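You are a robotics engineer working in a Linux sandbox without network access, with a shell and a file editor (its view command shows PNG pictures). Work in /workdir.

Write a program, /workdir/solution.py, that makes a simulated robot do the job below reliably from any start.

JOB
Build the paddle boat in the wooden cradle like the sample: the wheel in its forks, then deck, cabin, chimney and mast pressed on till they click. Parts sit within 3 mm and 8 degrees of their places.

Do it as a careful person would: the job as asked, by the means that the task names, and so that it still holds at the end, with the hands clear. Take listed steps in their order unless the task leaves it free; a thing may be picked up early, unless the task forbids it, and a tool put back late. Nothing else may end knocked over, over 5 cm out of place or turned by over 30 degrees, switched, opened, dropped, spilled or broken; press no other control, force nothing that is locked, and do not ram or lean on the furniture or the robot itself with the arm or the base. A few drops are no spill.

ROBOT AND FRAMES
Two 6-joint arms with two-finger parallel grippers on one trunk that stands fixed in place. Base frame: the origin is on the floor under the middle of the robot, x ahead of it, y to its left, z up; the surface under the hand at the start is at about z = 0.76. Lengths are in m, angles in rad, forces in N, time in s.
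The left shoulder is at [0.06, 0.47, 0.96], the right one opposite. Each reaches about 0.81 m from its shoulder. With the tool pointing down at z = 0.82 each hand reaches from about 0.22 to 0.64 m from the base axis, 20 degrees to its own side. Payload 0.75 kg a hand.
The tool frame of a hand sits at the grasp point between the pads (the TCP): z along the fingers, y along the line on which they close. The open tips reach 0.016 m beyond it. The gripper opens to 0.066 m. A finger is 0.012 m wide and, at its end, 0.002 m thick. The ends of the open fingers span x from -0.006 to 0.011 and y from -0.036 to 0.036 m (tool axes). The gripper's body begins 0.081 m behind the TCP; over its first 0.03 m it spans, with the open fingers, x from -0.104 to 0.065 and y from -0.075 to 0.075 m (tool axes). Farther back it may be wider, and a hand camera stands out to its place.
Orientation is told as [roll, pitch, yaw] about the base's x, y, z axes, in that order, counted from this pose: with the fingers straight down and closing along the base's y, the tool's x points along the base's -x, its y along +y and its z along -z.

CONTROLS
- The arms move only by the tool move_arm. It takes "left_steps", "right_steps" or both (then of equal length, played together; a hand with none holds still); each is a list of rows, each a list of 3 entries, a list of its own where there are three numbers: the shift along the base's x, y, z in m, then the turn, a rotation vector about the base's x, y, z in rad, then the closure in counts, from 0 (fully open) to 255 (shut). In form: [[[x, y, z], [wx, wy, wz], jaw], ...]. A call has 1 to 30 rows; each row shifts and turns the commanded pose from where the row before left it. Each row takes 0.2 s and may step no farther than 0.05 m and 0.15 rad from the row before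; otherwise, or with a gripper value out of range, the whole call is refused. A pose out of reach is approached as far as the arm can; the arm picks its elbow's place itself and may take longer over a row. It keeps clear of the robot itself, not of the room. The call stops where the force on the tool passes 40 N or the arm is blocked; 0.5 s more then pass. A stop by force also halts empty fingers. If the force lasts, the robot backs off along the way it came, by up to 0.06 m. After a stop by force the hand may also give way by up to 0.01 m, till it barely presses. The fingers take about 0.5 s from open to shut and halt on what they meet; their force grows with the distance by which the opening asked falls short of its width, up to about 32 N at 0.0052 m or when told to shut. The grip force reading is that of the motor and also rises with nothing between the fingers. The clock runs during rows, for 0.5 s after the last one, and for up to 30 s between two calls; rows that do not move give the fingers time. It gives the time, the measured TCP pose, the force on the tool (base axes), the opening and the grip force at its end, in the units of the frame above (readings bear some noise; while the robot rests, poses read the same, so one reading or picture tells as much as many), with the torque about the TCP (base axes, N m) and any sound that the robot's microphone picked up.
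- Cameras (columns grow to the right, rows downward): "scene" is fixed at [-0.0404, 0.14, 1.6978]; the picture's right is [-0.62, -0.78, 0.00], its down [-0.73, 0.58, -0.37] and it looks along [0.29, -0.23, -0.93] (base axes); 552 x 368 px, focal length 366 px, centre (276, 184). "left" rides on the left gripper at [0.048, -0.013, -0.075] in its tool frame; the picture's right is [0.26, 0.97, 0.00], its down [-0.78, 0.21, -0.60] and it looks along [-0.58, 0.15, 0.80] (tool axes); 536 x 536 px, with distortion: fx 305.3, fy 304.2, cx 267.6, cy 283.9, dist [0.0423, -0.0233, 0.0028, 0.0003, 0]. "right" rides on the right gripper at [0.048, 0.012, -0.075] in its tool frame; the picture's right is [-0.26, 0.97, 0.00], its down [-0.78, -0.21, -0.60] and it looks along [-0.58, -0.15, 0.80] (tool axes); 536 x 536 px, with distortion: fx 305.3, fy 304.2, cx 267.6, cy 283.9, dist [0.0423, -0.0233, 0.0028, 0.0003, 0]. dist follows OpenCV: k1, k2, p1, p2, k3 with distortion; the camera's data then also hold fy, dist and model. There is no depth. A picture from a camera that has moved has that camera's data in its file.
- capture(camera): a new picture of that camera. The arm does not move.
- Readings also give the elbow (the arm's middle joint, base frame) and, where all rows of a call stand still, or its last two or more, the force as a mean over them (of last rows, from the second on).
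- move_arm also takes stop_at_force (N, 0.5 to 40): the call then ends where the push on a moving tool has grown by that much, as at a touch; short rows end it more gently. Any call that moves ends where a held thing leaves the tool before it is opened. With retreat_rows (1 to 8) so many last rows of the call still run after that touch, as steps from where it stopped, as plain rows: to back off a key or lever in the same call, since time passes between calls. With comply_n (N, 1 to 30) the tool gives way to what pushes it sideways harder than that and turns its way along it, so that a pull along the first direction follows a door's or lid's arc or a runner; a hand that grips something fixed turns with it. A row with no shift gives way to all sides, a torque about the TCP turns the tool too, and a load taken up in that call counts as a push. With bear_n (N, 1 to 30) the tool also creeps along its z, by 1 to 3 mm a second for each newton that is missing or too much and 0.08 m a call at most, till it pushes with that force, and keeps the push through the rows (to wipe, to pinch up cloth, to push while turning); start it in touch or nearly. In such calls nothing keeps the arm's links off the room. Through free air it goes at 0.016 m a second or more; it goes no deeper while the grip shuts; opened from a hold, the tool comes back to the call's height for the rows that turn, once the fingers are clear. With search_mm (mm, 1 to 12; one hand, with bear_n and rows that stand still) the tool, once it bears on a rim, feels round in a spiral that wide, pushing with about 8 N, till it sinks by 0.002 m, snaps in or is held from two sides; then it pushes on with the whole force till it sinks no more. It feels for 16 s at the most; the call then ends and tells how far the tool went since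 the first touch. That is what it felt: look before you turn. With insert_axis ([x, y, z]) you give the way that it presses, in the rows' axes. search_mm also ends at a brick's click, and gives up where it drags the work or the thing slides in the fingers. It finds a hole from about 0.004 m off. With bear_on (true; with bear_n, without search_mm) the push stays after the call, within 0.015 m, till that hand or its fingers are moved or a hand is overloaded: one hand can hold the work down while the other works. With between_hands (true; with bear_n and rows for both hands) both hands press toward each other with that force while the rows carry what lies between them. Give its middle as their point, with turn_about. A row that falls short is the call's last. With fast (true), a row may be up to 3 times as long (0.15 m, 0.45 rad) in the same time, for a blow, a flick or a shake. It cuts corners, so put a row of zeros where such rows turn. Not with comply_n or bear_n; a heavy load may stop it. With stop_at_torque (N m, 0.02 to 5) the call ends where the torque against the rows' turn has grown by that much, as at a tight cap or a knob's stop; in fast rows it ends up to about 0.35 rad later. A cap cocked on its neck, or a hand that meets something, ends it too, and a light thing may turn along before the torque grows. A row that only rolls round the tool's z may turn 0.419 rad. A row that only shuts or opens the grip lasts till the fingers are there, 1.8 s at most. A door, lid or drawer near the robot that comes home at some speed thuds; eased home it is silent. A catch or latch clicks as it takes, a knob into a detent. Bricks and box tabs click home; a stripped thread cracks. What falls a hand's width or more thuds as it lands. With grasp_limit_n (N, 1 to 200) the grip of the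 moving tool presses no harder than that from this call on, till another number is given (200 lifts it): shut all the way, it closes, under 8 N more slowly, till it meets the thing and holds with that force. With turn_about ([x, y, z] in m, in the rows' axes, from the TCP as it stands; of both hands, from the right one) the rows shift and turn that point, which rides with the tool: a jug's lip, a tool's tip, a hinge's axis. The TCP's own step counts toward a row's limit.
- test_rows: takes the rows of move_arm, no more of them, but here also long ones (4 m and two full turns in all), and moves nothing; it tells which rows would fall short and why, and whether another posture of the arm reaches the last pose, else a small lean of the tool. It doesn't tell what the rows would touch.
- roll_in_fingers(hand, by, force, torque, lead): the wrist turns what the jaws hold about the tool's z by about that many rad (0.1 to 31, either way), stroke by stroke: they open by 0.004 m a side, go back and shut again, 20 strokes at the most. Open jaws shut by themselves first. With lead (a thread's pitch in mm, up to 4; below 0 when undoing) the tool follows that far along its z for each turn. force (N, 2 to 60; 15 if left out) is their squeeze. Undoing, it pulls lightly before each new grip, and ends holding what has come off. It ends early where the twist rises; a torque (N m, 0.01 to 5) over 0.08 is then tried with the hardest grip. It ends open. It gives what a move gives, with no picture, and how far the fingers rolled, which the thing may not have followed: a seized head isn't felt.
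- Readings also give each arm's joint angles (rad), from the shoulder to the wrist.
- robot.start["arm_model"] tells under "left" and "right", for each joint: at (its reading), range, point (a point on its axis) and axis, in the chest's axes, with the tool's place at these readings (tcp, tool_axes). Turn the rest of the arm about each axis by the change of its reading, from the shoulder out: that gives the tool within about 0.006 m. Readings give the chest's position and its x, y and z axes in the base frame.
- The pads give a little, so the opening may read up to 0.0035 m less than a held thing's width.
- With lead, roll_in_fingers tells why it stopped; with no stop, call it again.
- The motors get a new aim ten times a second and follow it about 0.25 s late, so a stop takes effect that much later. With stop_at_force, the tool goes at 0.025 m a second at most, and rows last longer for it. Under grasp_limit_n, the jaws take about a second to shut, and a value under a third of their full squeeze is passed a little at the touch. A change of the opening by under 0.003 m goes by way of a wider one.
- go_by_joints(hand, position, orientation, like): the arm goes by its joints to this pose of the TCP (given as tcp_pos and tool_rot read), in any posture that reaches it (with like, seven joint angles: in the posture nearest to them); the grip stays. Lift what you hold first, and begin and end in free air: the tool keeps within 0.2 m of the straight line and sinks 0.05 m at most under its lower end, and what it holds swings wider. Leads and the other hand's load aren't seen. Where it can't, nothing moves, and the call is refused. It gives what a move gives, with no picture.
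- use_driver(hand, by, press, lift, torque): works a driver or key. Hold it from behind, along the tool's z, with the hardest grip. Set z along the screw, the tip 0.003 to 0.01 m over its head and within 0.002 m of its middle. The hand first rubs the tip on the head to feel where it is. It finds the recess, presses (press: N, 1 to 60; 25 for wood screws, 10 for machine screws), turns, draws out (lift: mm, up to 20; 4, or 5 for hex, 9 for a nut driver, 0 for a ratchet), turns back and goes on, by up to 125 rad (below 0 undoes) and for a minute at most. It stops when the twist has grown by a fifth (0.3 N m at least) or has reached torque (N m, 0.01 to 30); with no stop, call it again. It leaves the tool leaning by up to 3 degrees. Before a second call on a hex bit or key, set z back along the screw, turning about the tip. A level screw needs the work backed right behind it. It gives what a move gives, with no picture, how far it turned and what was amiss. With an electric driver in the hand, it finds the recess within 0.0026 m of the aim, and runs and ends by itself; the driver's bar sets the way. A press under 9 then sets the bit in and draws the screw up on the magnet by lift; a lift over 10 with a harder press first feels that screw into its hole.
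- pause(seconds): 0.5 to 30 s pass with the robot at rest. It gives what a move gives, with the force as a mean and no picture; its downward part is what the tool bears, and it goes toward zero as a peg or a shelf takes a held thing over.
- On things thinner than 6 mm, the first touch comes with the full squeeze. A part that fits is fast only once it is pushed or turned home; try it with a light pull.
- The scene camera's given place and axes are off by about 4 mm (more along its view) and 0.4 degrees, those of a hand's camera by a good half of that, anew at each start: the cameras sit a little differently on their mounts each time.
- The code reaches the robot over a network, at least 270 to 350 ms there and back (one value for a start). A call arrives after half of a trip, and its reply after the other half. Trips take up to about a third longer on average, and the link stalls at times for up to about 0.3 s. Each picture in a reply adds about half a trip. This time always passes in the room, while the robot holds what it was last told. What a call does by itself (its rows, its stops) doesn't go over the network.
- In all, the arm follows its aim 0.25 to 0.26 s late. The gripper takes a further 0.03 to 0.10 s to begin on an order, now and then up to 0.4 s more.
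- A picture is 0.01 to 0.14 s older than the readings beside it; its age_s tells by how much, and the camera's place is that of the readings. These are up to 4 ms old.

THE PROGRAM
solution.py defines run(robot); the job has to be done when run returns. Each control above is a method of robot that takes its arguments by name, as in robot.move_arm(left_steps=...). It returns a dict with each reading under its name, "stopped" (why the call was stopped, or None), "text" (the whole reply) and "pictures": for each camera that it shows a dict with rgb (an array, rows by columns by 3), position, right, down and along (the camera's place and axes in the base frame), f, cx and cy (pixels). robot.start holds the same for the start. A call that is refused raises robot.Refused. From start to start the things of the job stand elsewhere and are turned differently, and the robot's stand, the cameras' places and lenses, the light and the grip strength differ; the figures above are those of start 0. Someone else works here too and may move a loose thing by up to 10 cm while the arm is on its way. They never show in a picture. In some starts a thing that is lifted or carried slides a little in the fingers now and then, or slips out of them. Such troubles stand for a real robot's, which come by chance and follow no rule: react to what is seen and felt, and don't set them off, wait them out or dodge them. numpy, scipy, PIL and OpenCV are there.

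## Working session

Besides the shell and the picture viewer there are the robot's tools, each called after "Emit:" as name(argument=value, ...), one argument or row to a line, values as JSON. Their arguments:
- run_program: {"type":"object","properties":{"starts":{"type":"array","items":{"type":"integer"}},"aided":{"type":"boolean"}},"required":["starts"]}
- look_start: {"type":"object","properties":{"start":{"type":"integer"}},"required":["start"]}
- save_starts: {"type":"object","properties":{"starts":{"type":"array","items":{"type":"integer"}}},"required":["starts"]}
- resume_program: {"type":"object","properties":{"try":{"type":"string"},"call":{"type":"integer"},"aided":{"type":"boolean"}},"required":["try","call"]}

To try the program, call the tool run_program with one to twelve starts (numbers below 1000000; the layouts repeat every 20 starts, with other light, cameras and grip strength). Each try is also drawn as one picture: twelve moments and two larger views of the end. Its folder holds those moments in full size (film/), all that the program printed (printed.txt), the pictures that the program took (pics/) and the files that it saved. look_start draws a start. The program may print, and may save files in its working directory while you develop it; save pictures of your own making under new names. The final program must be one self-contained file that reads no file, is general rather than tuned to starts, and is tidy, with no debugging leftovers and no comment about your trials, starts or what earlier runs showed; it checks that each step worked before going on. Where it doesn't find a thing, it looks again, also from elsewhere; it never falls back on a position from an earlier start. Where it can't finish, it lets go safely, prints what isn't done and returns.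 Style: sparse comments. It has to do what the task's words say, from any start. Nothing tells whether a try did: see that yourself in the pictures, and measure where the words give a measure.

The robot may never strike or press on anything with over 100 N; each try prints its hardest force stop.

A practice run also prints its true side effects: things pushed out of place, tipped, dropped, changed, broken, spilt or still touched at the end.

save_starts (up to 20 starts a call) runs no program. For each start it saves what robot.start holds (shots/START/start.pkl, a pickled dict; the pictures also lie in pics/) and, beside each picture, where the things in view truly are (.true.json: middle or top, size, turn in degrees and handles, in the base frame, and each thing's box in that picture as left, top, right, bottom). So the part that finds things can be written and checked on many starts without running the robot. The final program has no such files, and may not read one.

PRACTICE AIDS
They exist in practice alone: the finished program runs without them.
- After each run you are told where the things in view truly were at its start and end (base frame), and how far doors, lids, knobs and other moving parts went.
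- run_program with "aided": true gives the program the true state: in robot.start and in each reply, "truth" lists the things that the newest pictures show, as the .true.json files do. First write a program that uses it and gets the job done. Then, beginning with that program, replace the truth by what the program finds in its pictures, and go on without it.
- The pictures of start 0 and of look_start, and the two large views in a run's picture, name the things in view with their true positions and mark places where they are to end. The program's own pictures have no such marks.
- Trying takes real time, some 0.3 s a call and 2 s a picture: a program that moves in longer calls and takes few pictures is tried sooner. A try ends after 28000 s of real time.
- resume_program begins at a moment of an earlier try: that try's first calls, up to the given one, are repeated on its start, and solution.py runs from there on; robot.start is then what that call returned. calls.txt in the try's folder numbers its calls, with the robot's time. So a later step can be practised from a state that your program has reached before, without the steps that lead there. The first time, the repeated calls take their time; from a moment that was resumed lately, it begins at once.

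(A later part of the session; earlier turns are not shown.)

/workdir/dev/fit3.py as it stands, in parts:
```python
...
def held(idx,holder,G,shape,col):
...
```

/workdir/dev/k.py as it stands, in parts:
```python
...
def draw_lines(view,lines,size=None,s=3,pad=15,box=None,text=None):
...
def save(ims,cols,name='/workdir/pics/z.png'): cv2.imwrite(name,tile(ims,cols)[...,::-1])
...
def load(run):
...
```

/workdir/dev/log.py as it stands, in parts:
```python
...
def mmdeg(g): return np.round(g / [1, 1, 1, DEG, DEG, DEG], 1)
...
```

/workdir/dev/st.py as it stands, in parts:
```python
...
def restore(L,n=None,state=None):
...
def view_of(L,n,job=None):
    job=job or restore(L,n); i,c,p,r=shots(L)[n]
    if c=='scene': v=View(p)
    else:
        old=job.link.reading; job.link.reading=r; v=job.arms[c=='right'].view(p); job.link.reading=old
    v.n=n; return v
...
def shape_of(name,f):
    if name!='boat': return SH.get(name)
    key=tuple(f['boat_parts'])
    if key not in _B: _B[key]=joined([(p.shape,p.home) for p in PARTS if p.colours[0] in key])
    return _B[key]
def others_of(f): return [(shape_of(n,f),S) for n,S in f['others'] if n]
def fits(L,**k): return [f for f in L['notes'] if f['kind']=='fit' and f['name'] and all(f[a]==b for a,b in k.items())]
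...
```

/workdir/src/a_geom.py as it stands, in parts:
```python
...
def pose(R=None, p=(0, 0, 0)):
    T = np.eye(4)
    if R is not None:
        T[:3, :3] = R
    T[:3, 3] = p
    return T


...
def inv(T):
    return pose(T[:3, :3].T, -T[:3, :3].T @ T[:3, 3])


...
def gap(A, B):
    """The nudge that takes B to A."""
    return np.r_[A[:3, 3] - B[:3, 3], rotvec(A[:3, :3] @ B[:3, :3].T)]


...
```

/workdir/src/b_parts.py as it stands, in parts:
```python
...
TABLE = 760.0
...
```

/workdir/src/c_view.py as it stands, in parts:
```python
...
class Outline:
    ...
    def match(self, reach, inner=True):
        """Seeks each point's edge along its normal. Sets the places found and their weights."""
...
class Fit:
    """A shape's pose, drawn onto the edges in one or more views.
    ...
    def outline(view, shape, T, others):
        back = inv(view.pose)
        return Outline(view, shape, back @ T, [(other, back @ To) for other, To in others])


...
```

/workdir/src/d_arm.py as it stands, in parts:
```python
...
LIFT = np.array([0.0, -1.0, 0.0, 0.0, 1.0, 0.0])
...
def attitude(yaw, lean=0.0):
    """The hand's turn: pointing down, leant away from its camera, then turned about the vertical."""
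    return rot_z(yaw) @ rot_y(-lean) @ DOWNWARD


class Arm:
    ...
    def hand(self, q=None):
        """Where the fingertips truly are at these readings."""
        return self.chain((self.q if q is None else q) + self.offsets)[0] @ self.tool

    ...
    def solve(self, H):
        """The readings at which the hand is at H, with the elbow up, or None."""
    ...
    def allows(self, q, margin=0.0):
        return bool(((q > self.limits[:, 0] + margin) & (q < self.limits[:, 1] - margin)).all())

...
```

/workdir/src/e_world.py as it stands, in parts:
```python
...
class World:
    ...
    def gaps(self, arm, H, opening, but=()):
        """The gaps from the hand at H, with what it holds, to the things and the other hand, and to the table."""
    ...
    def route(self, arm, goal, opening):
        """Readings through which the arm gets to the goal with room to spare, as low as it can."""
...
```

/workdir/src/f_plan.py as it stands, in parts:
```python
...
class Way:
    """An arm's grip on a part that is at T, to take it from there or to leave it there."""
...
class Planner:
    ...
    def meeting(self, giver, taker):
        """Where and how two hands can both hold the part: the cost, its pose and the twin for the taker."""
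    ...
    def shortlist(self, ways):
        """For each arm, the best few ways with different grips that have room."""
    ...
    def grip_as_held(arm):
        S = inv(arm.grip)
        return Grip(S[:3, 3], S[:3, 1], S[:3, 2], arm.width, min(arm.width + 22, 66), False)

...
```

View /workdir/pics/z.png

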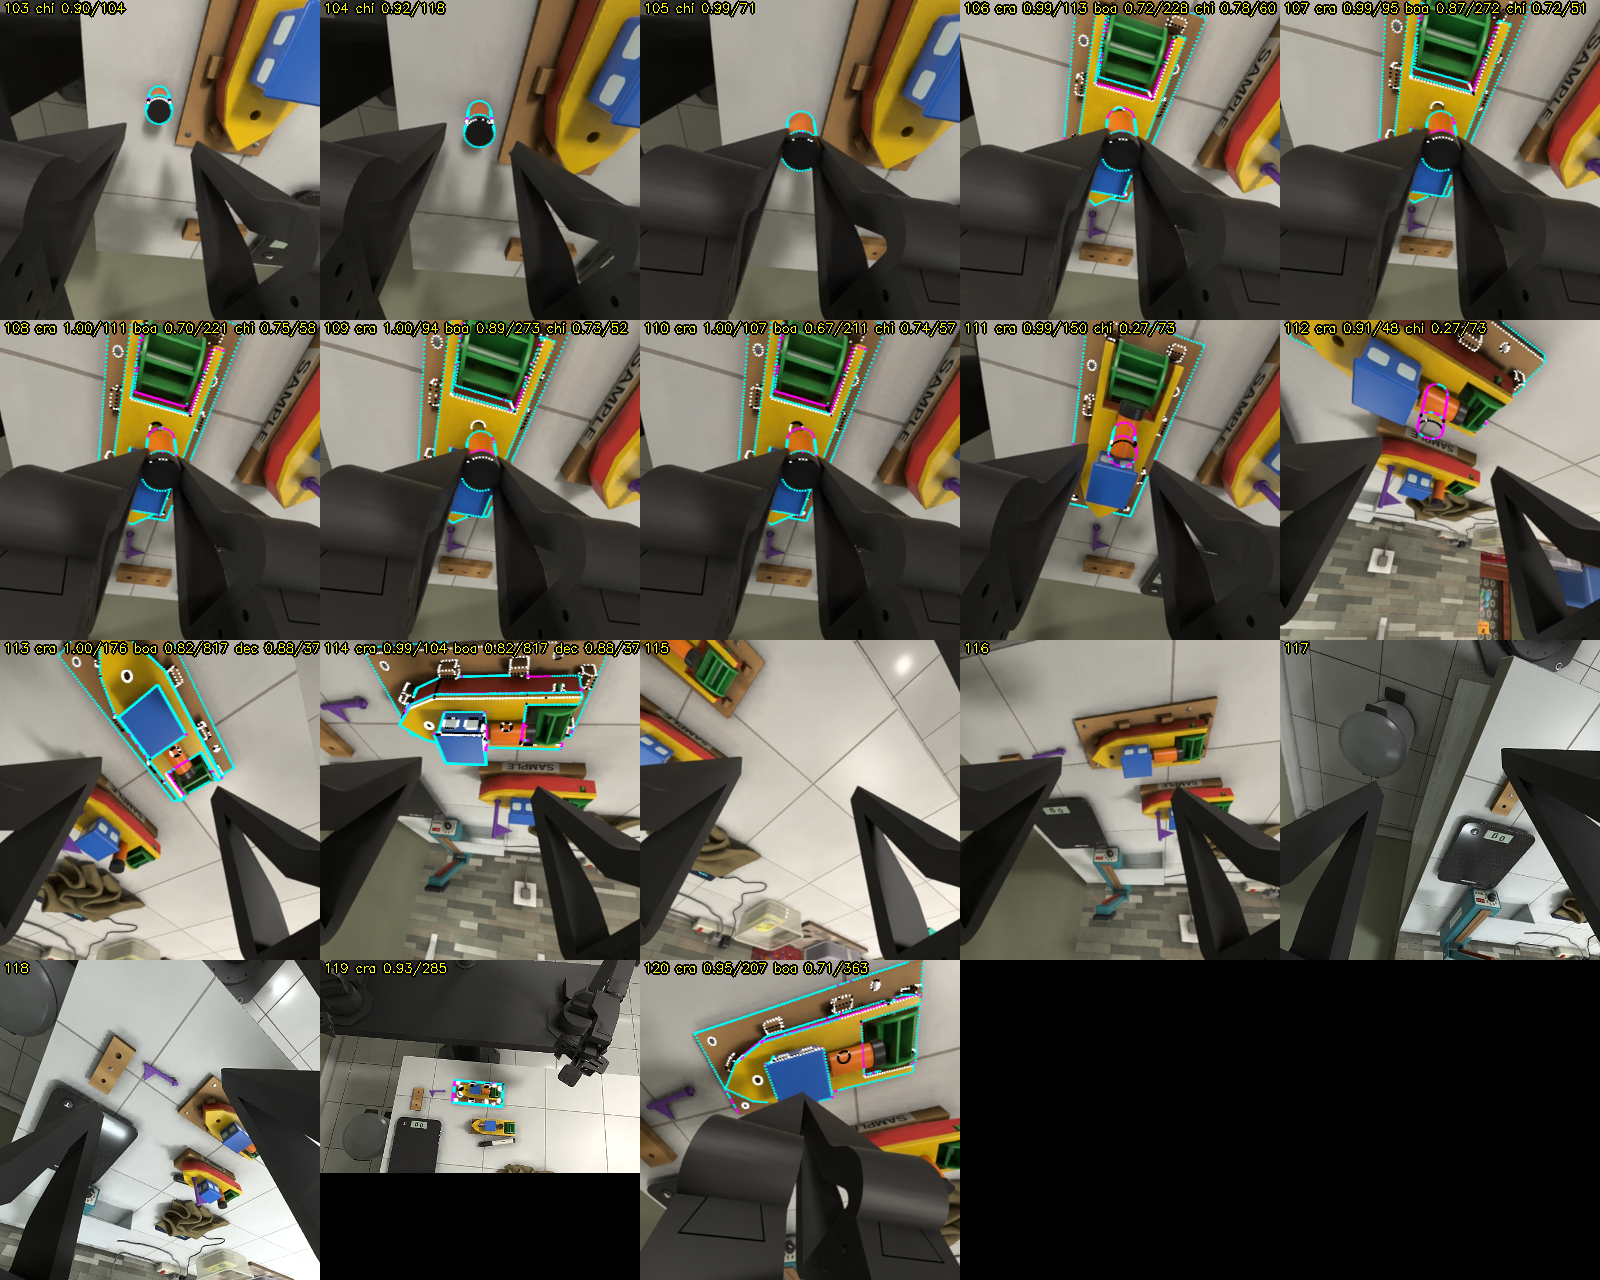

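```bash
cd /workdir/dev; cat ../src/c_view.py | sed -n 1,215p; python - <<'EOF'
from st import *
L=load('034_start11')
ims=[]
for n in (105,106,107,108,109,110):
    v=view_of(L,n)
    f=[f for f in fits(L,name='chimney') if f['views'][0][0]==n]
    print(n,[(round(x['share'],2),x['count']) for x in f])
    f=max(f,key=lambda x:x['share']); v.pose=f['views'][0][1]
    ims.append(draw_lines(v,[Fit.outline(v,shape_of('chimney',f),f['pose'],others_of(f)).match(2.5)],500,box=(200,130,340,300)))
save(ims,3)
EOF
```

```text
# ---------------------------------------------------------------- pictures

SWELL = 0.15


def ramp(x, lo, hi):
    return np.clip((x - lo) / (hi - lo), 0, 1)


class View:
    """One picture with its camera."""

    def __init__(self, picture):
        self.f = np.array([picture["f"], picture.get("fy", picture["f"])], float)
        self.centre = np.array([picture["cx"], picture["cy"]], float)
        self.dist = np.array(picture.get("dist", np.zeros(5)), float)
        axes = np.array([picture["right"], picture["down"], picture["along"]], float).T
        u, _, vt = np.linalg.svd(axes)
        self.pose = pose(u @ vt, 1000 * np.array(picture["position"], float))
        self.raw = np.asarray(picture["rgb"])[..., :3]
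        self.height, self.width = self.raw.shape[:2]
        rgb, burnt = self.balanced(self.raw.astype(np.float32)), self.raw > 251
        self.smooth = cv2.GaussianBlur(np.where(burnt, rgb.max(2, keepdims=True), rgb), (0, 0), 0.7)
        self.hsv = cv2.cvtColor(self.smooth / 255, cv2.COLOR_RGB2HSV)
        self.hsv[..., 1] *= 1 + 0.6 * burnt.sum(2)
        self.maps = {}
        self.blind = np.zeros((self.height, self.width), np.uint8)

    @staticmethod
    def balanced(rgb):
        """The picture with its brightest greys made one and the same light grey."""
        few = rgb[::4, ::4].reshape(-1, 3)
        top, low = few.max(1), few.min(1)
        pale = few[(top - low < 0.25 * top) & (top < 254) & (top > 75)]
        if len(pale) < 200:
            return rgb
        white = np.median(pale[pale.sum(1) >= np.median(pale.sum(1))], 0)
        return rgb * (200 / white).astype(np.float32)

    def likeness(self, colour):
        """How much each pixel looks like this colour, from 0 to 1."""
        if colour not in self.maps:
            h, s, v = self.hsv[..., 0], self.hsv[..., 1], self.hsv[..., 2]
            if colour == BLACK:
                out = ramp(-v, -0.43, -0.33) * ramp(-s * v, -0.09, -0.05)
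            else:
                hue, below, above, sat = HUES[colour]
                d = (h - 10 * (np.minimum(s, 1) - 0.5) - hue + 180) % 360 - 180
                out = (ramp(d, -below - 3, -below + 3) * ramp(-d, -above - 3, -above + 3)
                       * ramp(s, sat - 0.08, sat + 0.08) * ramp(s * v, 0.035, 0.07))
            self.maps[colour] = out.astype(np.float32)
        return self.maps[colour]

    def project(self, P):
        """Pixels of points given in the camera's frame."""
        z = np.maximum(P[..., 2], 1.0)
        x, y = np.clip(P[..., 0] / z, -1.6, 1.6), np.clip(P[..., 1] / z, -1.6, 1.6)
        k1, k2, p1, p2 = self.dist[:4]
        r2 = x * x + y * y
        near = np.minimum(r2, 2.0)
        k = 1 + k1 * near + k2 * near * near
        return np.stack([x * k + 2 * p1 * x * y + p2 * (r2 + 2 * x * x),
                         y * k + p1 * (r2 + 2 * y * y) + 2 * p2 * x * y], -1) * self.f + self.centre

    def rays(self, pixels):
        K = np.array([[self.f[0], 0, self.centre[0]], [0, self.f[1], self.centre[1]], [0, 0, 1]])
        xy = cv2.undistortPoints(np.asarray(pixels, float).reshape(-1, 1, 2), K, self.dist).reshape(-1, 2)
        return np.c_[xy, np.ones(len(xy))]

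    def on_level(self, pixels, z):
        """Where the pixels' rays meet the level z."""
        d = self.rays(pixels) @ self.pose[:3, :3].T
        return self.pose[:3, 3] + d * ((z - self.pose[2, 3]) / np.minimum(d[:, 2], -1e-3))[:, None]

    def pixels(self, P):
        return self.project(apply(inv(self.pose), P))

    def within(self, uv, margin=3):
        return ((uv[..., 0] > margin) & (uv[..., 0] < self.width - 1 - margin)
                & (uv[..., 1] > margin) & (uv[..., 1] < self.height - 1 - margin))

    def paint(self, solids, T, corner=(0, 0), size=None, scale=1.0):
        """Draws solids at the pose T: each pixel holds the colour's number plus one."""
        out = np.zeros(size or (self.height, self.width), np.uint8)
        P = apply(inv(self.pose) @ T, np.concatenate([s.corners for s in solids]))
        uv = np.round(((self.project(P) + 0.5 - corner) * scale - 0.5) * 8).astype(np.int32)
        ends = np.cumsum([0] + [len(s.corners) for s in solids])
        depth = np.add.reduceat(P[:, 2], ends[:-1]) / np.diff(ends)
        for k in np.argsort(-depth):
            if depth[k] > 0:
                cv2.fillConvexPoly(out, cv2.convexHull(uv[ends[k]:ends[k + 1]]), solids[k].colour + 1, shift=3)
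        return out

    def pixels_per_mm(self, point):
        return self.f[0] / max(apply(inv(self.pose), point)[2], 20.0)


def grown(mask, r):
    r = max(int(round(r)), 1)
    return cv2.dilate((mask > 0).astype(np.uint8), cv2.getStructuringElement(cv2.MORPH_ELLIPSE, (2 * r + 1,) * 2))


def sample(image, uv):
    uv = uv.astype(np.float32)
    return cv2.remap(image, uv[..., 0], uv[..., 1], cv2.INTER_LINEAR, borderMode=cv2.BORDER_REPLICATE)


class Outline:
    """The edge points of a shape that a view shows, for a pose T in the camera's frame."""

    def __init__(self, view, shape, T, others=()):
        self.view = view
        eye = inv(T)[:3, 3]
        points, along, colour = shape.samples(eye)
        P = apply(T, points)
        uv = view.project(P)
        index = np.flatnonzero((P[:, 2] > 15) & view.within(uv))
        if len(index):
            index = index[view.blind[uv[index, 1].astype(int), uv[index, 0].astype(int)] == 0]
        if len(index):
            index = index[shape.first_hit(eye, points[index], 0.12)[0] > 1 - 0.7 / P[index, 2]]
        for other, To in others:
            if len(index):
                back = inv(To)
                index = index[other.first_hit(back[:3, 3], apply(back, P[index]), -0.3)[0] > 1 - 2.5 / P[index, 2]]
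        across = np.cross(along[index], unit(points[index] - eye))
        index, across = (a[np.linalg.norm(across, axis=1) > 0.25] for a in (index, across))
        self.index, self.points = index, points[index]
        self.colour = colour[index]
        self.rim = np.zeros(len(index), bool)
        self.normal = np.zeros((len(index), 2))
        self.uv = uv[index]
        if not len(index):
            return
        across = unit(across) * (1.5 * P[index, 2] / view.f[0])[:, None]
        colours = np.array([s.colour for s in shape.solids])
        sides = []
        for sign in (1, -1):
            t, which = shape.first_hit(eye, self.points + sign * across)
            sides.append(np.where(np.isfinite(t), colours[which], -1))
        flip = (sides[0] == self.colour) & (sides[1] != self.colour)
        self.rim = (sides[0] == self.colour) != (sides[1] == self.colour)
        across[flip] *= -1
        tangent = unit(view.project(apply(T, self.points + 0.2 * along[index])) - self.uv)
        self.normal = np.c_[-tangent[:, 1], tangent[:, 0]]
        outward = view.project(apply(T, self.points + across)) - self.uv
        self.normal *= np.sign((self.normal * outward).sum(1) + 1e-9)[:, None]
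        self.points += shape.rounding(eye, len(points))[index]
        self.uv = view.project(apply(T, self.points))

    def match(self, reach, inner=True):
        """Seeks each point's edge along its normal. Sets the places found and their weights."""
        view, n = self.view, len(self.index)
        self.found, self.weight, self.offset = self.uv.copy(), np.zeros(n), np.zeros(n)
        if not n:
            return self
        pitch = 0.5 if reach < 6 else 1.0
        s = np.arange(-reach - 3, reach + 3.01, pitch)
        line = self.uv[:, None] + s[None, :, None] * self.normal[:, None]
        side = np.c_[-self.normal[:, 1], self.normal[:, 0]][:, None]
        rgb = sum(sample(view.smooth, line + k * side) for k in (-1.2, 0, 1.2)) / 3
        like = np.zeros((n, len(s)), np.float32)
        for c in np.unique(self.colour):
            like[self.colour == c] = sample(view.likeness(c), line[self.colour == c])
        hidden = sample(view.blind, line).astype(bool) | ~view.within(line, 0)
        a, b = int(round(1 / pitch)), int(round(2.5 / pitch))
        mid = slice(b, len(s) - b)
        slope = np.linalg.norm(np.roll(rgb, -a, 1) - np.roll(rgb, a, 1), axis=2)
        peak = ((slope >= np.roll(slope, 1, 1)) & (slope > np.roll(slope, -1, 1)))[:, mid]
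        inside, outside = like[:, :-2 * b], like[:, 2 * b:]
        level = slope[:, mid] / (12 + 0.15 * np.linalg.norm(rgb[:, mid], axis=2))
        strength = np.minimum(level, 1.0)
        rim = strength * np.clip(inside - outside + 0.15 * inside, 0, 1) * (0.8 + 0.05 * np.minimum(level, 4))
        rim = np.maximum(rim, 0.25 * strength * (1 - outside) * (level > 0.4) * inner)
        crease = 0.5 * strength * (0.5 + 0.5 * np.maximum(inside, outside)) * (level > 0.2) * inner
        score = np.where(self.rim[:, None], rim, crease) * peak * ~hidden[:, mid] * (np.abs(s[mid]) <= reach)
        best = (score * np.exp(-0.5 * (s[mid] / (0.7 * reach)) ** 2)).argmax(1)
        rows = np.arange(n)
        lo, top, hi = (slope[rows, best + b + k] for k in (-1, 0, 1))
        self.offset = s[best + b] + pitch * np.clip(0.5 * (lo - hi) / np.minimum(lo - 2 * top + hi, -1e-6), -1, 1)
        self.found = self.uv + self.offset[:, None] * self.normal
        self.weight = np.where(score[rows, best] > 0.08, score[rows, best], 0)
        return self

    def misses(self, T):
        return ((self.view.project(apply(T, self.points)) - self.found) * self.normal).sum(1)

    def slopes(self, T):
        """How the misses change with a nudge of T."""
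        P = apply(T, self.points)
        g = np.stack([((self.view.project(P + 0.01 * e) - self.view.project(P)) * self.normal).sum(1) / 0.01
                      for e in np.eye(3)], 1)
        return np.c_[g, np.cross(P - T[:3, 3], g)]


class Fit:
    """A shape's pose, drawn onto the edges in one or more views.

    firm is the inverse covariance of the first guess; others are shapes, with their poses, that may hide it.
    """

    def __init__(self, views, shape, T, firm, reaches=(8, 5, 3, 2), others=()):
        anchor, swell = T, 0.0
        self.info = np.zeros((6, 6))
        for reach in reaches:
            lines = [self.outline(view, shape, T, others).match(reach, inner=reach < 5) for view in views]
            if sum(np.count_nonzero(line.weight) for line in lines) < 6:
                break
            for k in range(4):
                H, g = np.zeros((7, 7)), np.zeros(7)
                for line in lines:
                    seen = inv(line.view.pose) @ T
                    r = line.misses(seen) + swell * line.rim
105 [(0.99, 71)]
106 [(0.67, 49), (0.65, 51), (0.64, 51), (0.59, 39), (0.44, 37), (0.29, 16), (0.78, 60), (0.17, 10), (0.4, 33), (0.39, 28), (0.21, 17), (0.03, 1)]
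107 [(0.67, 51), (0.38, 33), (0.37, 31), (0.72, 51), (0.28, 27), (0.64, 43), (0.21, 19), (0.39, 26), (0.37, 34), (0.26, 23), (0.28, 24), (0.05, 2)]
108 [(0.75, 58), (0.38, 33), (0.47, 38), (0.74, 53), (0.34, 32), (0.68, 46), (0.2, 18), (0.42, 27), (0.41, 37), (0.39, 32), (0.34, 30), (0.07, 3)]
109 [(0.65, 50), (0.36, 31), (0.34, 29), (0.73, 52), (0.25, 24), (0.67, 45), (0.2, 18), (0.3, 20), (0.29, 27), (0.23, 20), (0.26, 23), (0.05, 2)]
110 [(0.74, 57), (0.41, 36), (0.38, 32), (0.68, 48), (0.33, 31), (0.65, 44), (0.18, 17), (0.41, 27), (0.44, 39), (0.34, 27), (0.34, 30), (0.07, 3)]
```

View /workdir/pics/z.png

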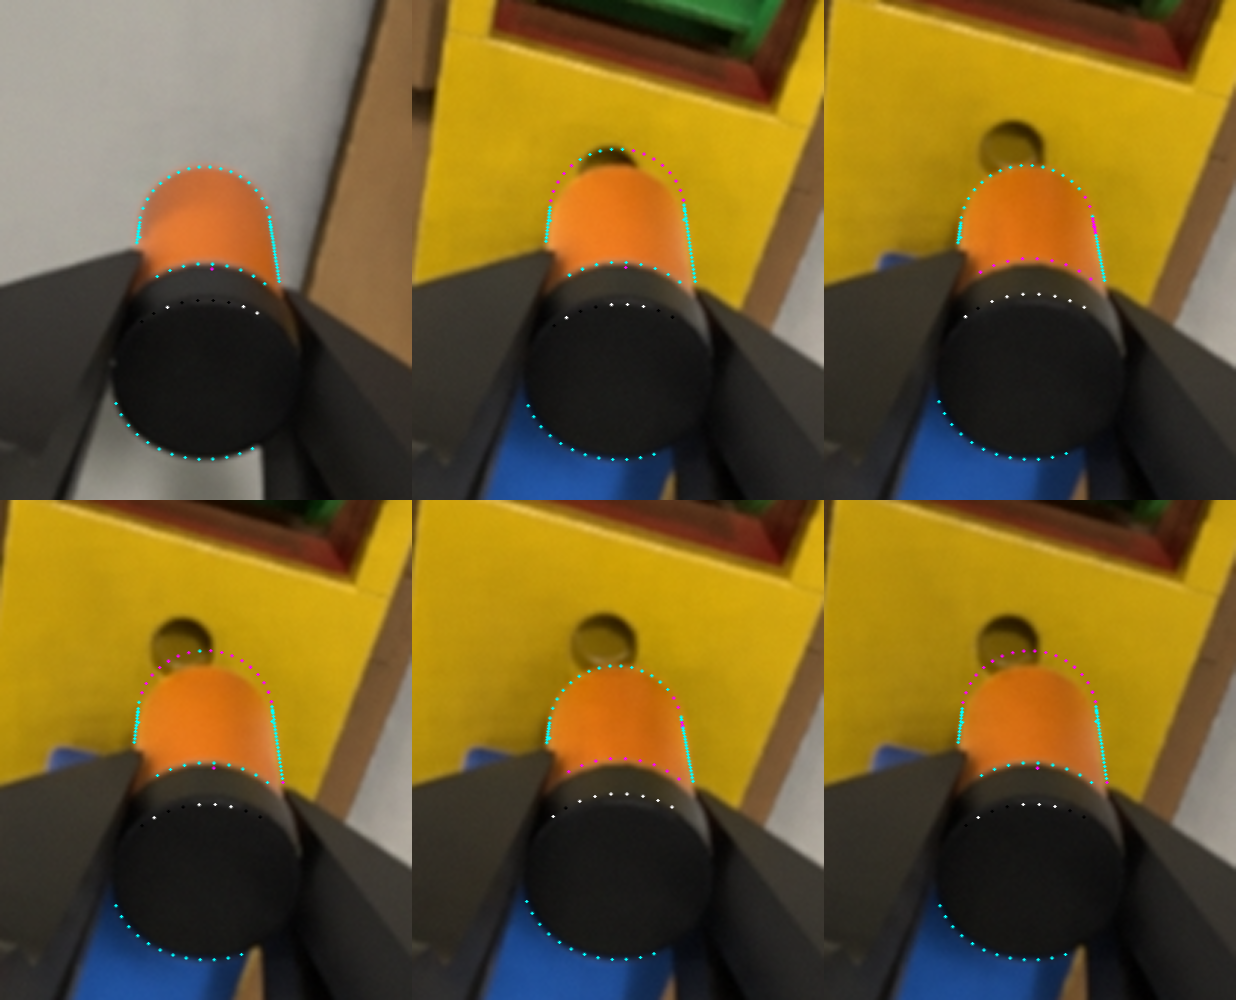

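```bash
cd /workdir/dev; sed -n 215,250p ../src/c_view.py; python - <<'EOF'
from st import *
L=load('034_start11')
ims=[]
n=106
v=view_of(L,n)
f=[f for f in fits(L,name='chimney') if f['views'][0][0]==n][0]
v.pose=f['views'][0][1]; sh=shape_of('chimney',f)
ims.append(draw_lines(v,[Fit.outline(v,sh,f['start'],others_of(f)).match(2.5)],400,box=(200,130,340,300),text='start'))
for r in ((3,2),(16,),(16,11),(16,11,7),(16,11,7,5,3,2)):
    g=Fit([v],sh,f['start'],f['firm'],r,others_of(f)); print(r,g.share,g.count,mmdeg(gap(g.pose,f['start'])))
    ims.append(draw_lines(v,[Fit.outline(v,sh,g.pose,others_of(f)).match(2.5)],400,box=(200,130,340,300),text=str(r)))
l=Fit.outline(v,sh,f['start'],others_of(f)).match(16,False)
print(np.c_[l.uv,l.colour,l.offset,l.weight].round(1)[l.weight>0])
save(ims,6)
EOF
```

```text
                    r = line.misses(seen) + swell * line.rim
                    w = line.weight / (1 + (r / max(0.45, reach / (2.0 + k))) ** 2) ** 2 / max(0.7, reach / 3) ** 2
                    J = np.c_[line.slopes(seen) @ both_ways(line.view.pose).T, line.rim]
                    H += J.T @ (J * w[:, None])
                    g += J.T @ (w * r)
                H[6, 6] += SWELL ** -2
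                g[6] += swell * SWELL ** -2
                self.info = H[:6, :6] - np.outer(H[:6, 6], H[6, :6]) / H[6, 6]
                H[:6, :6] += firm
                g[:6] += firm @ gap(T, anchor)
                d = -np.linalg.solve(H, g)
                T, swell = nudged(T, d), swell + d[6]
        self.pose = T
        self.lines = [self.outline(view, shape, T, others).match(2.5) for view in views]
        rim = np.concatenate([line.rim for line in self.lines])
        hit = np.concatenate([(line.weight > 0.12) & (np.abs(line.offset) < 1.3) for line in self.lines])
        self.count, self.expected = int((hit & rim).sum()), int(rim.sum())
        self.share = self.count / max(self.expected, 1)
        self.merit = float(np.where(rim, np.where(hit, 1, -0.7), np.where(hit, 0.4, -0.2)).sum())
        self.inner = int((hit & ~rim).sum()) / max(int((~rim).sum()), 10)

    @staticmethod
    def outline(view, shape, T, others):
        back = inv(view.pose)
        return Outline(view, shape, back @ T, [(other, back @ To) for other, To in others])


class Patch:
    """The piece of a view around a point, as far as it has a thing's colours."""

    def __init__(self, view, thing, point, hidden, seed=None):
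        self.view, self.thing = view, thing
        radius = thing.shape.radius * view.pixels_per_mm(point)
        self.scale = min(1.0, 45 / radius)
        self.margin = int(0.5 * radius * self.scale) + 2
        half = int(1.9 * radius + 6)
(3, 2) 0.6575342465753424 48 [-0.2  0.7 -0.4  0.2  0.6  0. ]
(16,) 0.5833333333333334 42 [-0.1  0.2 -0.3 -0.5  0.2  0. ]
(16, 11) 0.6027397260273972 44 [-0.2  0.3 -0.3 -0.5  0.4  0. ]
(16, 11, 7) 0.6527777777777778 47 [-0.2  0.5 -0.3 -0.1  0.4  0. ]
(16, 11, 7, 5, 3, 2) 0.6712328767123288 49 [-0.2  0.7 -0.3  0.2  0.6 -0. ]
[[290.8 208.2   4.   -1.7   0.2]
 [280.5 191.2   4.    1.8   0.1]
 [277.3 189.6   4.    2.2   0.1]
 [273.8 188.5   4.    2.    0.4]
 [270.2 187.9   4.    2.4   0.4]
 [266.6 187.9   4.    2.3   0.3]
 [259.5 189.6   4.    1.9   0.1]
 [246.1 208.4   4.   -2.6   0.1]
 [290.7 211.5   4.   -0.5   0.2]
 [270.8 223.2   4.   -4.    0.8]
 [288.7 228.2   7.   -6.1   0.5]
 [284.8 225.6   7.   -6.7   0.2]
 [280.5 223.5   7.    2.5   0.3]
 [275.8 222.2   7.    2.3   0.6]
 [270.9 221.5   7.    2.2   0.5]
 [266.  221.5   7.    2.2   0.3]
 [261.1 222.2   7.   -8.9   0.1]
 [256.4 223.7   7.   -8.7   0.1]
 [252.1 225.7   7.    1.3   0.5]
 [238.1 268.9   7.   -1.6   0.9]
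 [239.9 272.7   7.   -1.8   0.9]
 [242.3 276.2   7.   -2.    0.9]
 [245.3 279.4   7.   -2.1   0.8]
 [248.9 282.1   7.   -2.2   0.8]
 [252.8 284.3   7.   -2.2   0.5]
 [257.2 286.    7.   -2.2   0.7]
 [261.6 287.1   7.   -2.2   0.6]
 [266.3 287.7   7.   -2.1   0.5]
 [271.  287.7   7.   -2.1   0.8]
 [275.7 287.1   7.   -1.8   0.9]
 [280.2 285.9   7.   -1.6   0.9]
 [284.5 284.2   7.   -1.3   0.9]
 [290.8 207.5   4.   -1.6   0.1]
 [290.9 208.5   4.   -1.7   0.2]
 [291.  209.4   4.   -1.7   0.2]
 [291.8 214.6   4.   -1.5   0.2]
 [292.1 216.8   4.   -0.6   0.2]
 [246.  208.6   4.   -2.6   0.1]
 [245.9 209.6   4.   -2.7   0.1]
 [245.7 210.6   4.   -2.9   0.1]
 [245.6 211.6   4.   -2.8   0.1]]
```

View /workdir/pics/z.png

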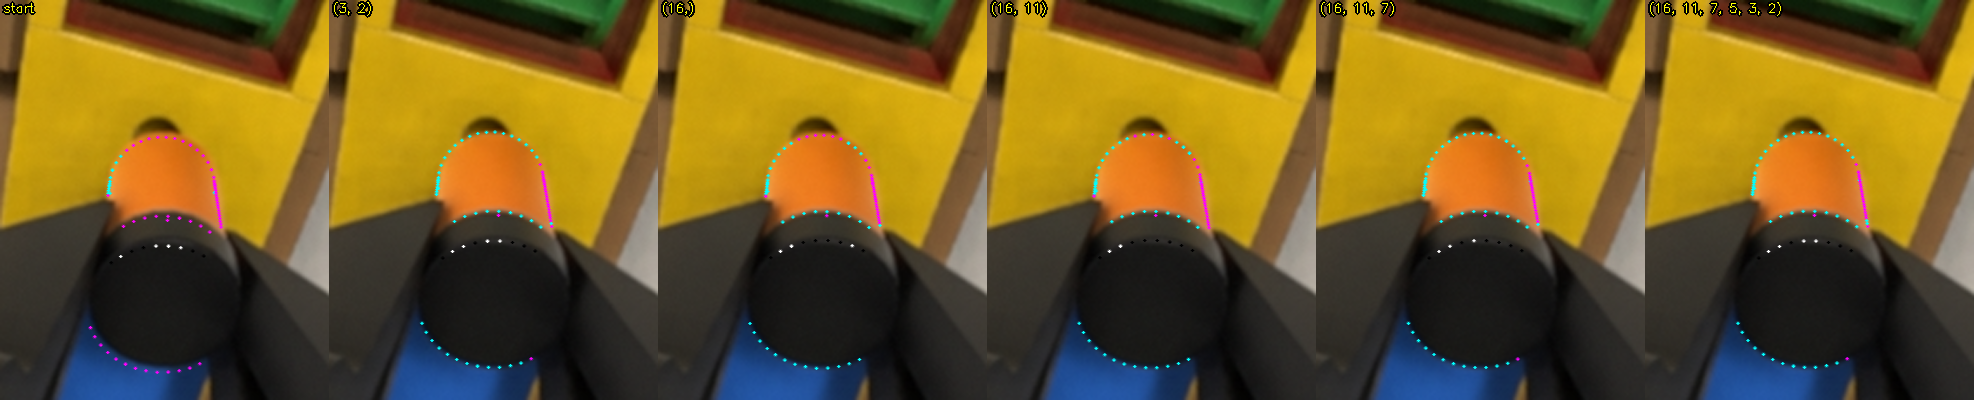

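```bash
cd /workdir/dev; cat > t19.py <<'EOF'
from st import *
for d in sorted(glob.glob('/workdir/runs/'+sys.argv[1]+'*')):
    if not os.path.exists(d+'/log.pkl'): continue
    L=pickle.load(open(d+'/log.pkl','rb'))
    for s in L['notes']:
        if s['kind']=='trouble':
            st=[x.strip().split('\n') for x in s['stack']]
            print(os.path.basename(d),s['at'],s['n'],s['why'],[a[0].split(' in ')[-1] for a in st[:-2]], st[-3][1].strip()[:90] if len(st[-3])>1 else '')
EOF
python t19.py '03[234]' | grep -v "get at the mast"; cat t13.py
```

```text
032_start3 70 25 ('the fingers missed the mast',) ['step', 'carry_out', 'pick', 'grasp'] self.close_on(arm, part, T, held, way.grip.width)
032_start3 84 27 ('the fingers missed the mast',) ['step', 'carry_out', 'pick', 'grasp'] self.close_on(arm, part, T, held, way.grip.width)
032_start3 97 29 ('the fingers missed the mast',) ['step', 'carry_out', 'pick', 'grasp'] self.close_on(arm, part, T, held, way.grip.width)
032_start3 126 38 ('the fingers missed the mast',) ['step', 'carry_out', 'pick', 'grasp'] self.close_on(arm, part, T, held, way.grip.width)
032_start3 141 40 ('the fingers missed the mast',) ['step', 'carry_out', 'pick', 'grasp'] self.close_on(arm, part, T, held, way.grip.width)
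032_start3 145 41 ('the mast is not where it was',) ['step', 'carry_out', 'pick', 'grasp'] H = self.confirm(arm, part) @ held
032_start5 131 44 ('the arm was stopped: stopped in row 4 (right hand): the held thing left the tool; the commanded pose is now the measured one',) ['pick', 'line', 'follow', '_logged_send'] out = _send(self, aims, **o)
033_start11 148 51 ('the boat does not sit in the cradle',) ['step', 'carry_out', 'fit_on', 'check_fit'] world.check_seat(views)
033_start11 228 78 ('the wheel is nowhere to be seen',) ['run', 'build', '_logged_step', 'step'] self.find(part)
033_start11 230 79 ('the deck is not where it was',) ['step', 'carry_out', 'pick', 'grasp'] H = self.confirm(arm, part) @ held
033_start11 281 103 ('the wheel is nowhere to be seen',) ['run', 'build', '_logged_step', 'step'] self.find(part)
033_start11 288 106 ('the deck is not where it was',) ['step', 'carry_out', 'pick', 'grasp'] H = self.confirm(arm, part) @ held
033_start11 342 127 ('the hull is nowhere to be seen',) ['run', 'build', '_logged_step', 'step'] self.find(loose[0])
033_start11 389 149 ('the hull is nowhere to be seen',) ['run', 'build', '_logged_step', 'step'] self.find(loose[0])
033_start14 169 57 ('the deck does not sit in its place',) ['_logged_step', 'step', 'carry_out', 'fit_on'] return self.check_fit(arm, part)
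033_start15 105 36 ('the boat is not where it was',) ['step', 'carry_out', 'fit_on', 'insert'] home = self.sight(arm, watcher)
033_start15 410 127 ('the mast does not go in',) ['build', '_logged_step', 'step', 'carry_out'] self.fit_on(end.arm)
033_start17 142 47 ('the boat is not where it was',) ['step', 'carry_out', 'fit_on', 'insert'] home = self.sight(arm, watcher)
033_start19 224 80 ('the deck does not go in',) ['build', '_logged_step', 'step', 'carry_out'] self.fit_on(end.arm)
033_start19 360 120 ('the mast cannot be fitted as it sits in the fingers',) ['build', '_logged_step', 'step', 'carry_out'] self.fit_on(end.arm)
033_start19 379 125 ('the mast is not where it was',) ['step', 'carry_out', 'pick', 'grasp'] H = self.confirm(arm, part) @ held
033_start19 401 135 ('the mast is not where it was',) ['step', 'carry_out', 'pick', 'grasp'] H = self.confirm(arm, part) @ held
033_start19 413 140 ('the mast is not where it was',) ['step', 'carry_out', 'pick', 'grasp'] H = self.confirm(arm, part) @ held
034_start109 204 72 ('the chimney is not in the fingers as it was',) ['_logged_step', 'step', 'carry_out', 'pick'] self.check_grip(way.arm)
034_start11 69 24 ('the hull is not where it was',) ['step', 'carry_out', 'pick', 'grasp'] H = self.confirm(arm, part) @ held
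034_start11 332 87 ('the cabin is not where it was',) ['step', 'carry_out', 'pick', 'grasp'] T = self.confirm(arm, part)
034_start11 440 113 ('the chimney does not sit in its place',) ['_logged_step', 'step', 'carry_out', 'fit_on'] return self.check_fit(arm, part)
034_start11 476 126 ('there is no free way for the hand',) ['_logged_step', 'step', 'carry_out', 'hand_over'] world.travel(giver, T @ inv(giver.grip))
034_start112 206 67 ('there is no free way for the hand',) ['step', 'carry_out', 'fit_on', 'park'] self.travel(arm, H, None if arm.held else 66)
034_start112 330 103 ('there is no free way for the hand',) ['step', 'carry_out', 'fit_on', 'park'] self.travel(arm, H, None if arm.held else 66)
034_start113 149 48 ('the cabin is not where it was',) ['step', 'carry_out', 'pick', 'grasp'] H = self.confirm(arm, part) @ held
"""python t13.py RUNS parts [pics]: measure_grip again on the logged pictures; shows the change from the grip as taken"""
from st import *
for run in sys.argv[1].split(','):
  L=load(run); ims=[]; last=None; row=[]
  ns=sorted({f['views'][0][0] for f in fits(L) if f['caller']=='fit_held' and (f['name'] in sys.argv[2].split(',') or sys.argv[2]=='all')})
  if len(sys.argv)>3: ns=eval('list('+sys.argv[3]+')')
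  for n in ns:
    job=restore(L,n); W=job.world; v=view_of(L,n,job); arm=v.arm
    if not arm.held: last=None; continue
    if last and last[0]==arm.held.name and last[3]==n-1 and last[4]==arm.side: arm.grip,arm.taken=last[1:3]
    else: first=arm.taken; print(f'\n{run[-6:]} {n} {arm.held.name[:3]}',end=' ')
    ok=W.measure_grip(arm,[v]); f=Fit([v],arm.held.shape,arm.hand(v.q)@arm.grip,firmness(.01,.01),(2,),W.in_front(arm.held))
    last=(arm.held.name,arm.grip,arm.taken,n,arm.side)
    D=arm.grip@inv(first)
    print('(%.1f %.1f %.0f|%.0f)'%(D[0,3],D[2,3],rotvec(D)[1]/DEG,100*f.share) if ok else 'LOST',end=' ',flush=True)
    ims.append(draw(v,[(arm.held.shape,f.pose)],380))
save(ims[:10],5)
```

```bash
cd /workdir/dev; cat > t20.py <<'EOF'
from st import *
def tro(run,at):
    L=load(run); s=next(x for x in L['notes'] if x['kind']=='trouble' and x['at']==at); return L,restore(L,state=s)
if __name__=='__main__':
  for run,at in (('034_start112',206),('034_start112',330)):
    L,job=tro(run,at); W=job.world
    for arm in W.arms:
        print(arm.side,arm.held and arm.held.name,np.round(arm.hand()[:3,3]),np.round(arm.hand()[:3,2],2),arm.q,W.gaps(arm,arm.hand(),66 if not arm.held else arm.width))
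    arm=[a for a in W.arms if not a.held][0]
    H = pose(attitude(-0.5 * arm.sign), (300, 400 * arm.sign, TABLE + 230)); g=arm.solve(H); print(g)
    for k in range(11):
        q=arm.q+(g-arm.q)*k/10; print(k,np.round(arm.hand(q)[:3,3]),np.round(W.gaps(arm,arm.hand(q),66),1))
    for k in (0.06,0.12,0.2,0.3,0.42):
        q=arm.q+k*LIFT; print('lift',k,np.round(arm.hand(q)[:3,3]),arm.allows(q),np.round(W.gaps(arm,arm.hand(q),66),1))
  L,job=tro('034_start11',476); W=job.world; arm=W.arms[0]
  print(arm.held.name,np.round(arm.hand()[:3,3]),W.gaps(arm,arm.hand(),arm.width),arm.q)
  for k in (0.06,0.12,0.2,0.3,0.42):
        q=arm.q+k*LIFT; print('lift',k,np.round(arm.hand(q)[:3,3]),arm.allows(q),np.round(W.gaps(arm,arm.hand(q),arm.width),1))
  pl=Planner(W,W.chimney)
  for w in pl.shortlist(pl.fittings):
      if w.arm is not arm:
          m=pl.meeting(Way(arm,pl.grip_as_held(arm),np.eye(4),np.eye(4),0),w)
          if m:
              H=m[1]@inv(arm.grip); g=arm.solve(H); print(round(m[0],1),np.round(H[:3,3]),g,W.gaps(arm,H,arm.width),W.route(arm,g,arm.width) is not None)
EOF
python t20.py; sed -n 25,70p ../runs/034_start112/dbg.txt
```

```text
left None [358. 101. 860.] [ 0.05 -0.86 -0.52] [0.55 0.39 2.14 1.78 0.74 0.71] (26.74396514892578, np.float64(57.59435050421598))
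right cabin [364.   9. 809.] [ 0.01  0.14 -0.99] [ 0.98  0.83  1.07  0.06  1.09 -0.62] (0.0, np.float64(39.18043255437203))
[ 0.28 -0.33  2.09  0.05  1.34 -0.23]
0 [358. 101. 860.] [26.7 57.6]
1 [346. 110. 885.] [12.6 77.9]
2 [333. 124. 904.] [  6.5 100.3]
3 [321. 144. 919.] [ 24.8 125.8]
4 [311. 168. 929.] [ 30.  147.8]
5 [303. 198. 937.] [ 30.  155.4]
6 [299. 231. 943.] [ 30.  163.8]
7 [298. 269. 951.] [ 50.7 174.4]
8 [298. 311. 960.] [ 78.2 188.4]
9 [299. 354. 973.] [107.4 206.7]
10 [300. 400. 990.] [138. 230.]
lift 0.06 [354.  94. 896.] True [ 7.3 81.9]
lift 0.12 [347.  89. 931.] True [  0.  105.9]
lift 0.2 [335.  85. 978.] True [  0.  138.5]
lift 0.3 [ 314.   85. 1035.] True [ 30.  179.7]
lift 0.42 [ 282.   93. 1098.] True [ 30.  228.5]
left mast [367. -27. 858.] [ 0.01 -0.33 -0.94] [ 0.94  0.71  1.15  0.27  0.97 -0.75] (0.0, np.float64(37.722778045085306))
right None [293. -62. 889.] [ 0.65  0.31 -0.7 ] [ 1.31  0.25  2.05 -1.21  0.6  -1.33] (21.152568817138672, np.float64(119.73279891746324))
[ 0.28 -0.33  2.1  -0.02  1.34 -0.21]
0 [293. -62. 889.] [ 21.2 119.7]
1 [ 331. -107.  904.] [  5.8 134.7]
2 [ 359. -156.  917.] [  4.4 146. ]
3 [ 375. -205.  927.] [ 21.2 153.9]
4 [ 381. -251.  936.] [ 28.6 161.3]
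5 [ 379. -293.  944.] [ 30.  168.9]
6 [ 369. -328.  951.] [ 30.  177.4]
7 [ 355. -357.  959.] [ 36.  187.4]
8 [ 337. -378.  967.] [ 67.9 199.4]
9 [ 318. -392.  978.] [ 98.2 213.5]
10 [ 300. -400.  990.] [126.6 230. ]
lift 0.06 [301. -69. 919.] True [ 18.3 141.6]
lift 0.12 [307. -79. 948.] True [ 18.7 163.1]
lift 0.2 [315. -94. 985.] True [ 14.4 191.2]
lift 0.3 [ 321. -119. 1030.] True [  6.6 225.3]
lift 0.42 [ 325. -155. 1080.] True [ 30.  263.9]
chimney [377. 142. 840.] (4.886787414550781, np.float64(76.34154213298768)) [ 0.82  0.5   1.56  0.01  1.04 -0.76]
lift 0.06 [372. 147. 867.] True [ 30.  103.7]
lift 0.12 [366. 153. 894.] True [ 30.  130.7]
lift 0.2 [357. 162. 929.] True [ 34.  165.8]
lift 0.3 [342. 176. 972.] True [ 78.6 208.1]
lift 0.42 [ 321.  198. 1019.] True [131.1 255.7]
[142/47]   watched [-0.2 -0.1  0.6  0.2 -0.1  0. ] 0.92
[142/47]   look 1.84
[148/49]   watched [ 0.1  0.  -0.1 -0.1 -0.   0. ] 0.89
[148/49]   look 1.02
[149/49]   heard snap
[149/49]   down [-1.2  0.3  0.4] [-11.0, -15.7, 4.1] 4
[155/51]   seat [-0.   0.2  0.4 -0.5  0.1  0. ] 0.85 642
[155/51]   deck sits [ 0.  -0.   0.  -0.1  0.   0. ] 0.91 snaps 1 pops 0
[159/53] cabin right right True 1.0
[166/55]   at grip 0 [ 0.1 -0.3 -0.4 -0.2 -0.4  0.3]
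[171/57]   slid [ 0.2 -0.  -2.8 -0.4 -1.7 -0.2] 0.9
[171/57]   look 6.07
[175/58]   look 0.96
[176/58]   down [1.3 0.4 4.4] [-5.3, -6.8, 5.0] 4
[177/58]   down [ 1.  -0.1  4.4] [10.4, 15.1, 4.6] 8
[178/58]   down [ 0.7 -0.2  4.3] [3.9, 5.0, 6.0] 12
[179/59]   seen [ 0.7  0.5  4.2  0.8 -0.3 -0.1]
[184/61]   watched [ 1.2 -0.2 -1.2  0.1 -1.7  0. ] 0.69
[184/61]   look 4.72
[187/63]   watched [-0.1  0.1  0.1  0.3  3.6  0. ] 0.7
[187/63]   look 2.02
[196/65]   watched [ 0.   0.1 -0.2 -0.5 -2.3  0. ] 0.68
[196/65]   look 1.69
[204/67]   watched [ 0.   0.  -0.2  0.  -0.3 -0.1] 0.75
[204/67]   look 1.56
[205/67]   down [-2.1 -1.2  3.6] [-8.0, -11.9, 4.6] 4
[206/67]   heard snap
[206/67]   down [-2.1 -0.4  0.4] [9.8, 14.1, 2.9] 8
[206/67] !! there is no free way for the hand
[213/69]   seat [ 0.8 -0.2  0.4 -0.6  0.   0.2] 0.79 757
[213/69]   review deck 0.8 422
[222/73] chimney right right True 2.3
[230/75]   at grip 1 [ 0.6 -0.5  1.  -0.1 -0.1 -0.5]
[237/78]   watched [ 0.1  0.6 -1.2 -1.6 -0.6  0.5] 0.81
[237/78]   look 18.15
[248/80]   watched [ 0.7  0.5 -0.6 -0.6  1.6  0.1] 0.87
[248/80]   look 2.99
[257/82]   watched [-0.6 -0.7  0.6  0.9 -0.5 -0.3] 0.77
[257/82]   look 2.1
[262/84]   watched [ 0.  -0.1 -0.1  0.2 -0.  -0. ] 0.76
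[262/84]   look 1.31
[263/84]   down [-0.3 -0.7  1.6] [-3.1, -2.5, 4.6] 4
[264/84]   heard snap
[264/84]   down [-0.4 -0.9  1.4] [1.0, 4.9, 1.1] 8
[270/86]   seat [ 0.7 -0.3  0.1  0.   0.   0.3] 0.88 799
[270/86]   chimney sits [ 0.2 -0.4  0.7 -0.2  0.1 74. ] 0.84 snaps 3 pops 0
```

```bash
cd /workdir/dev; python - <<'EOF'
from st import *
ims=[]
def show2(run,pics,size=330):
    L=load(run)
    for n in pics:
        last={}; v=view_of(L,n)
        for f in fits(L):
            for m,P in f['views']:
                if m==n:
                    o=last.get(f['name'])
                    if not o or f['caller']!=o[0]['caller'] or f['share']>=o[0]['share']: last[f['name']]=(f,P)
        lines=[]
        for f,P in last.values():
            v.pose=P; lines.append(Fit.outline(v,shape_of(f['name'],f),f['pose'],others_of(f)).match(2.5))
        ims.append(draw_lines(v,lines,size,text=f'{run[-3:]} {n} '+' '.join(f"{k_[:3]} {f['share']:.2f}/{f['count']}" for k_,(f,_) in last.items()),box=(0,0,v.width,v.height)))
show2('034_start11',[81,82,83,84,85,86]); show2('034_start109',[68,69,70,71,72,73]); show2('034_start113',[45,46,47,50,51,52])
save(ims,6)
EOF
grep -n -A12 "at grip" ../runs/034_start109/dbg.txt | grep -B3 -A10 '!!'
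```

```text
43-[190/67]   cabin sits [-0.   0.4 -0.2  1.2  0.1 -0.4] 0.88 snaps 2 pops 0
44-[194/69] chimney right left True 11.8
45:[201/71]   at grip 0 [ 2.1  2.4  4.7  0.1 -0.5  0.3]
46-[204/72] !! the chimney is not in the fingers as it was
47-[215/74]   seat [ 0.9  0.3 -0.3 -0.3  0.   0.6] 0.69 761
48-[215/74]   review deck 0.68 359
49-[215/74]   review cabin 0.74 290
50-[219/76] chimney right left True 7.6
51:[227/78]   at grip 0 [-0.2  0.5 -0.2  0.3 -0.1  0.1]
52-[234/81]   other hand sees [ 2.9 -1.4 -2.9 -0.2 -0.7  0.5] 0.89 109
53-[234/81]   depth 0.79 [-1.4  0.7  3.4]
54-[236/82]   other hand sees [-1.1 -0.7 -0.7 -0.4  1.3 -0.5] 0.88 105
55-[236/82]   depth 0.79 [-0.3  0.1  0.5]
56-[237/82]   taker at [ 0.1  1.1 -0.5 -0.2 -0.  -0.2]
```

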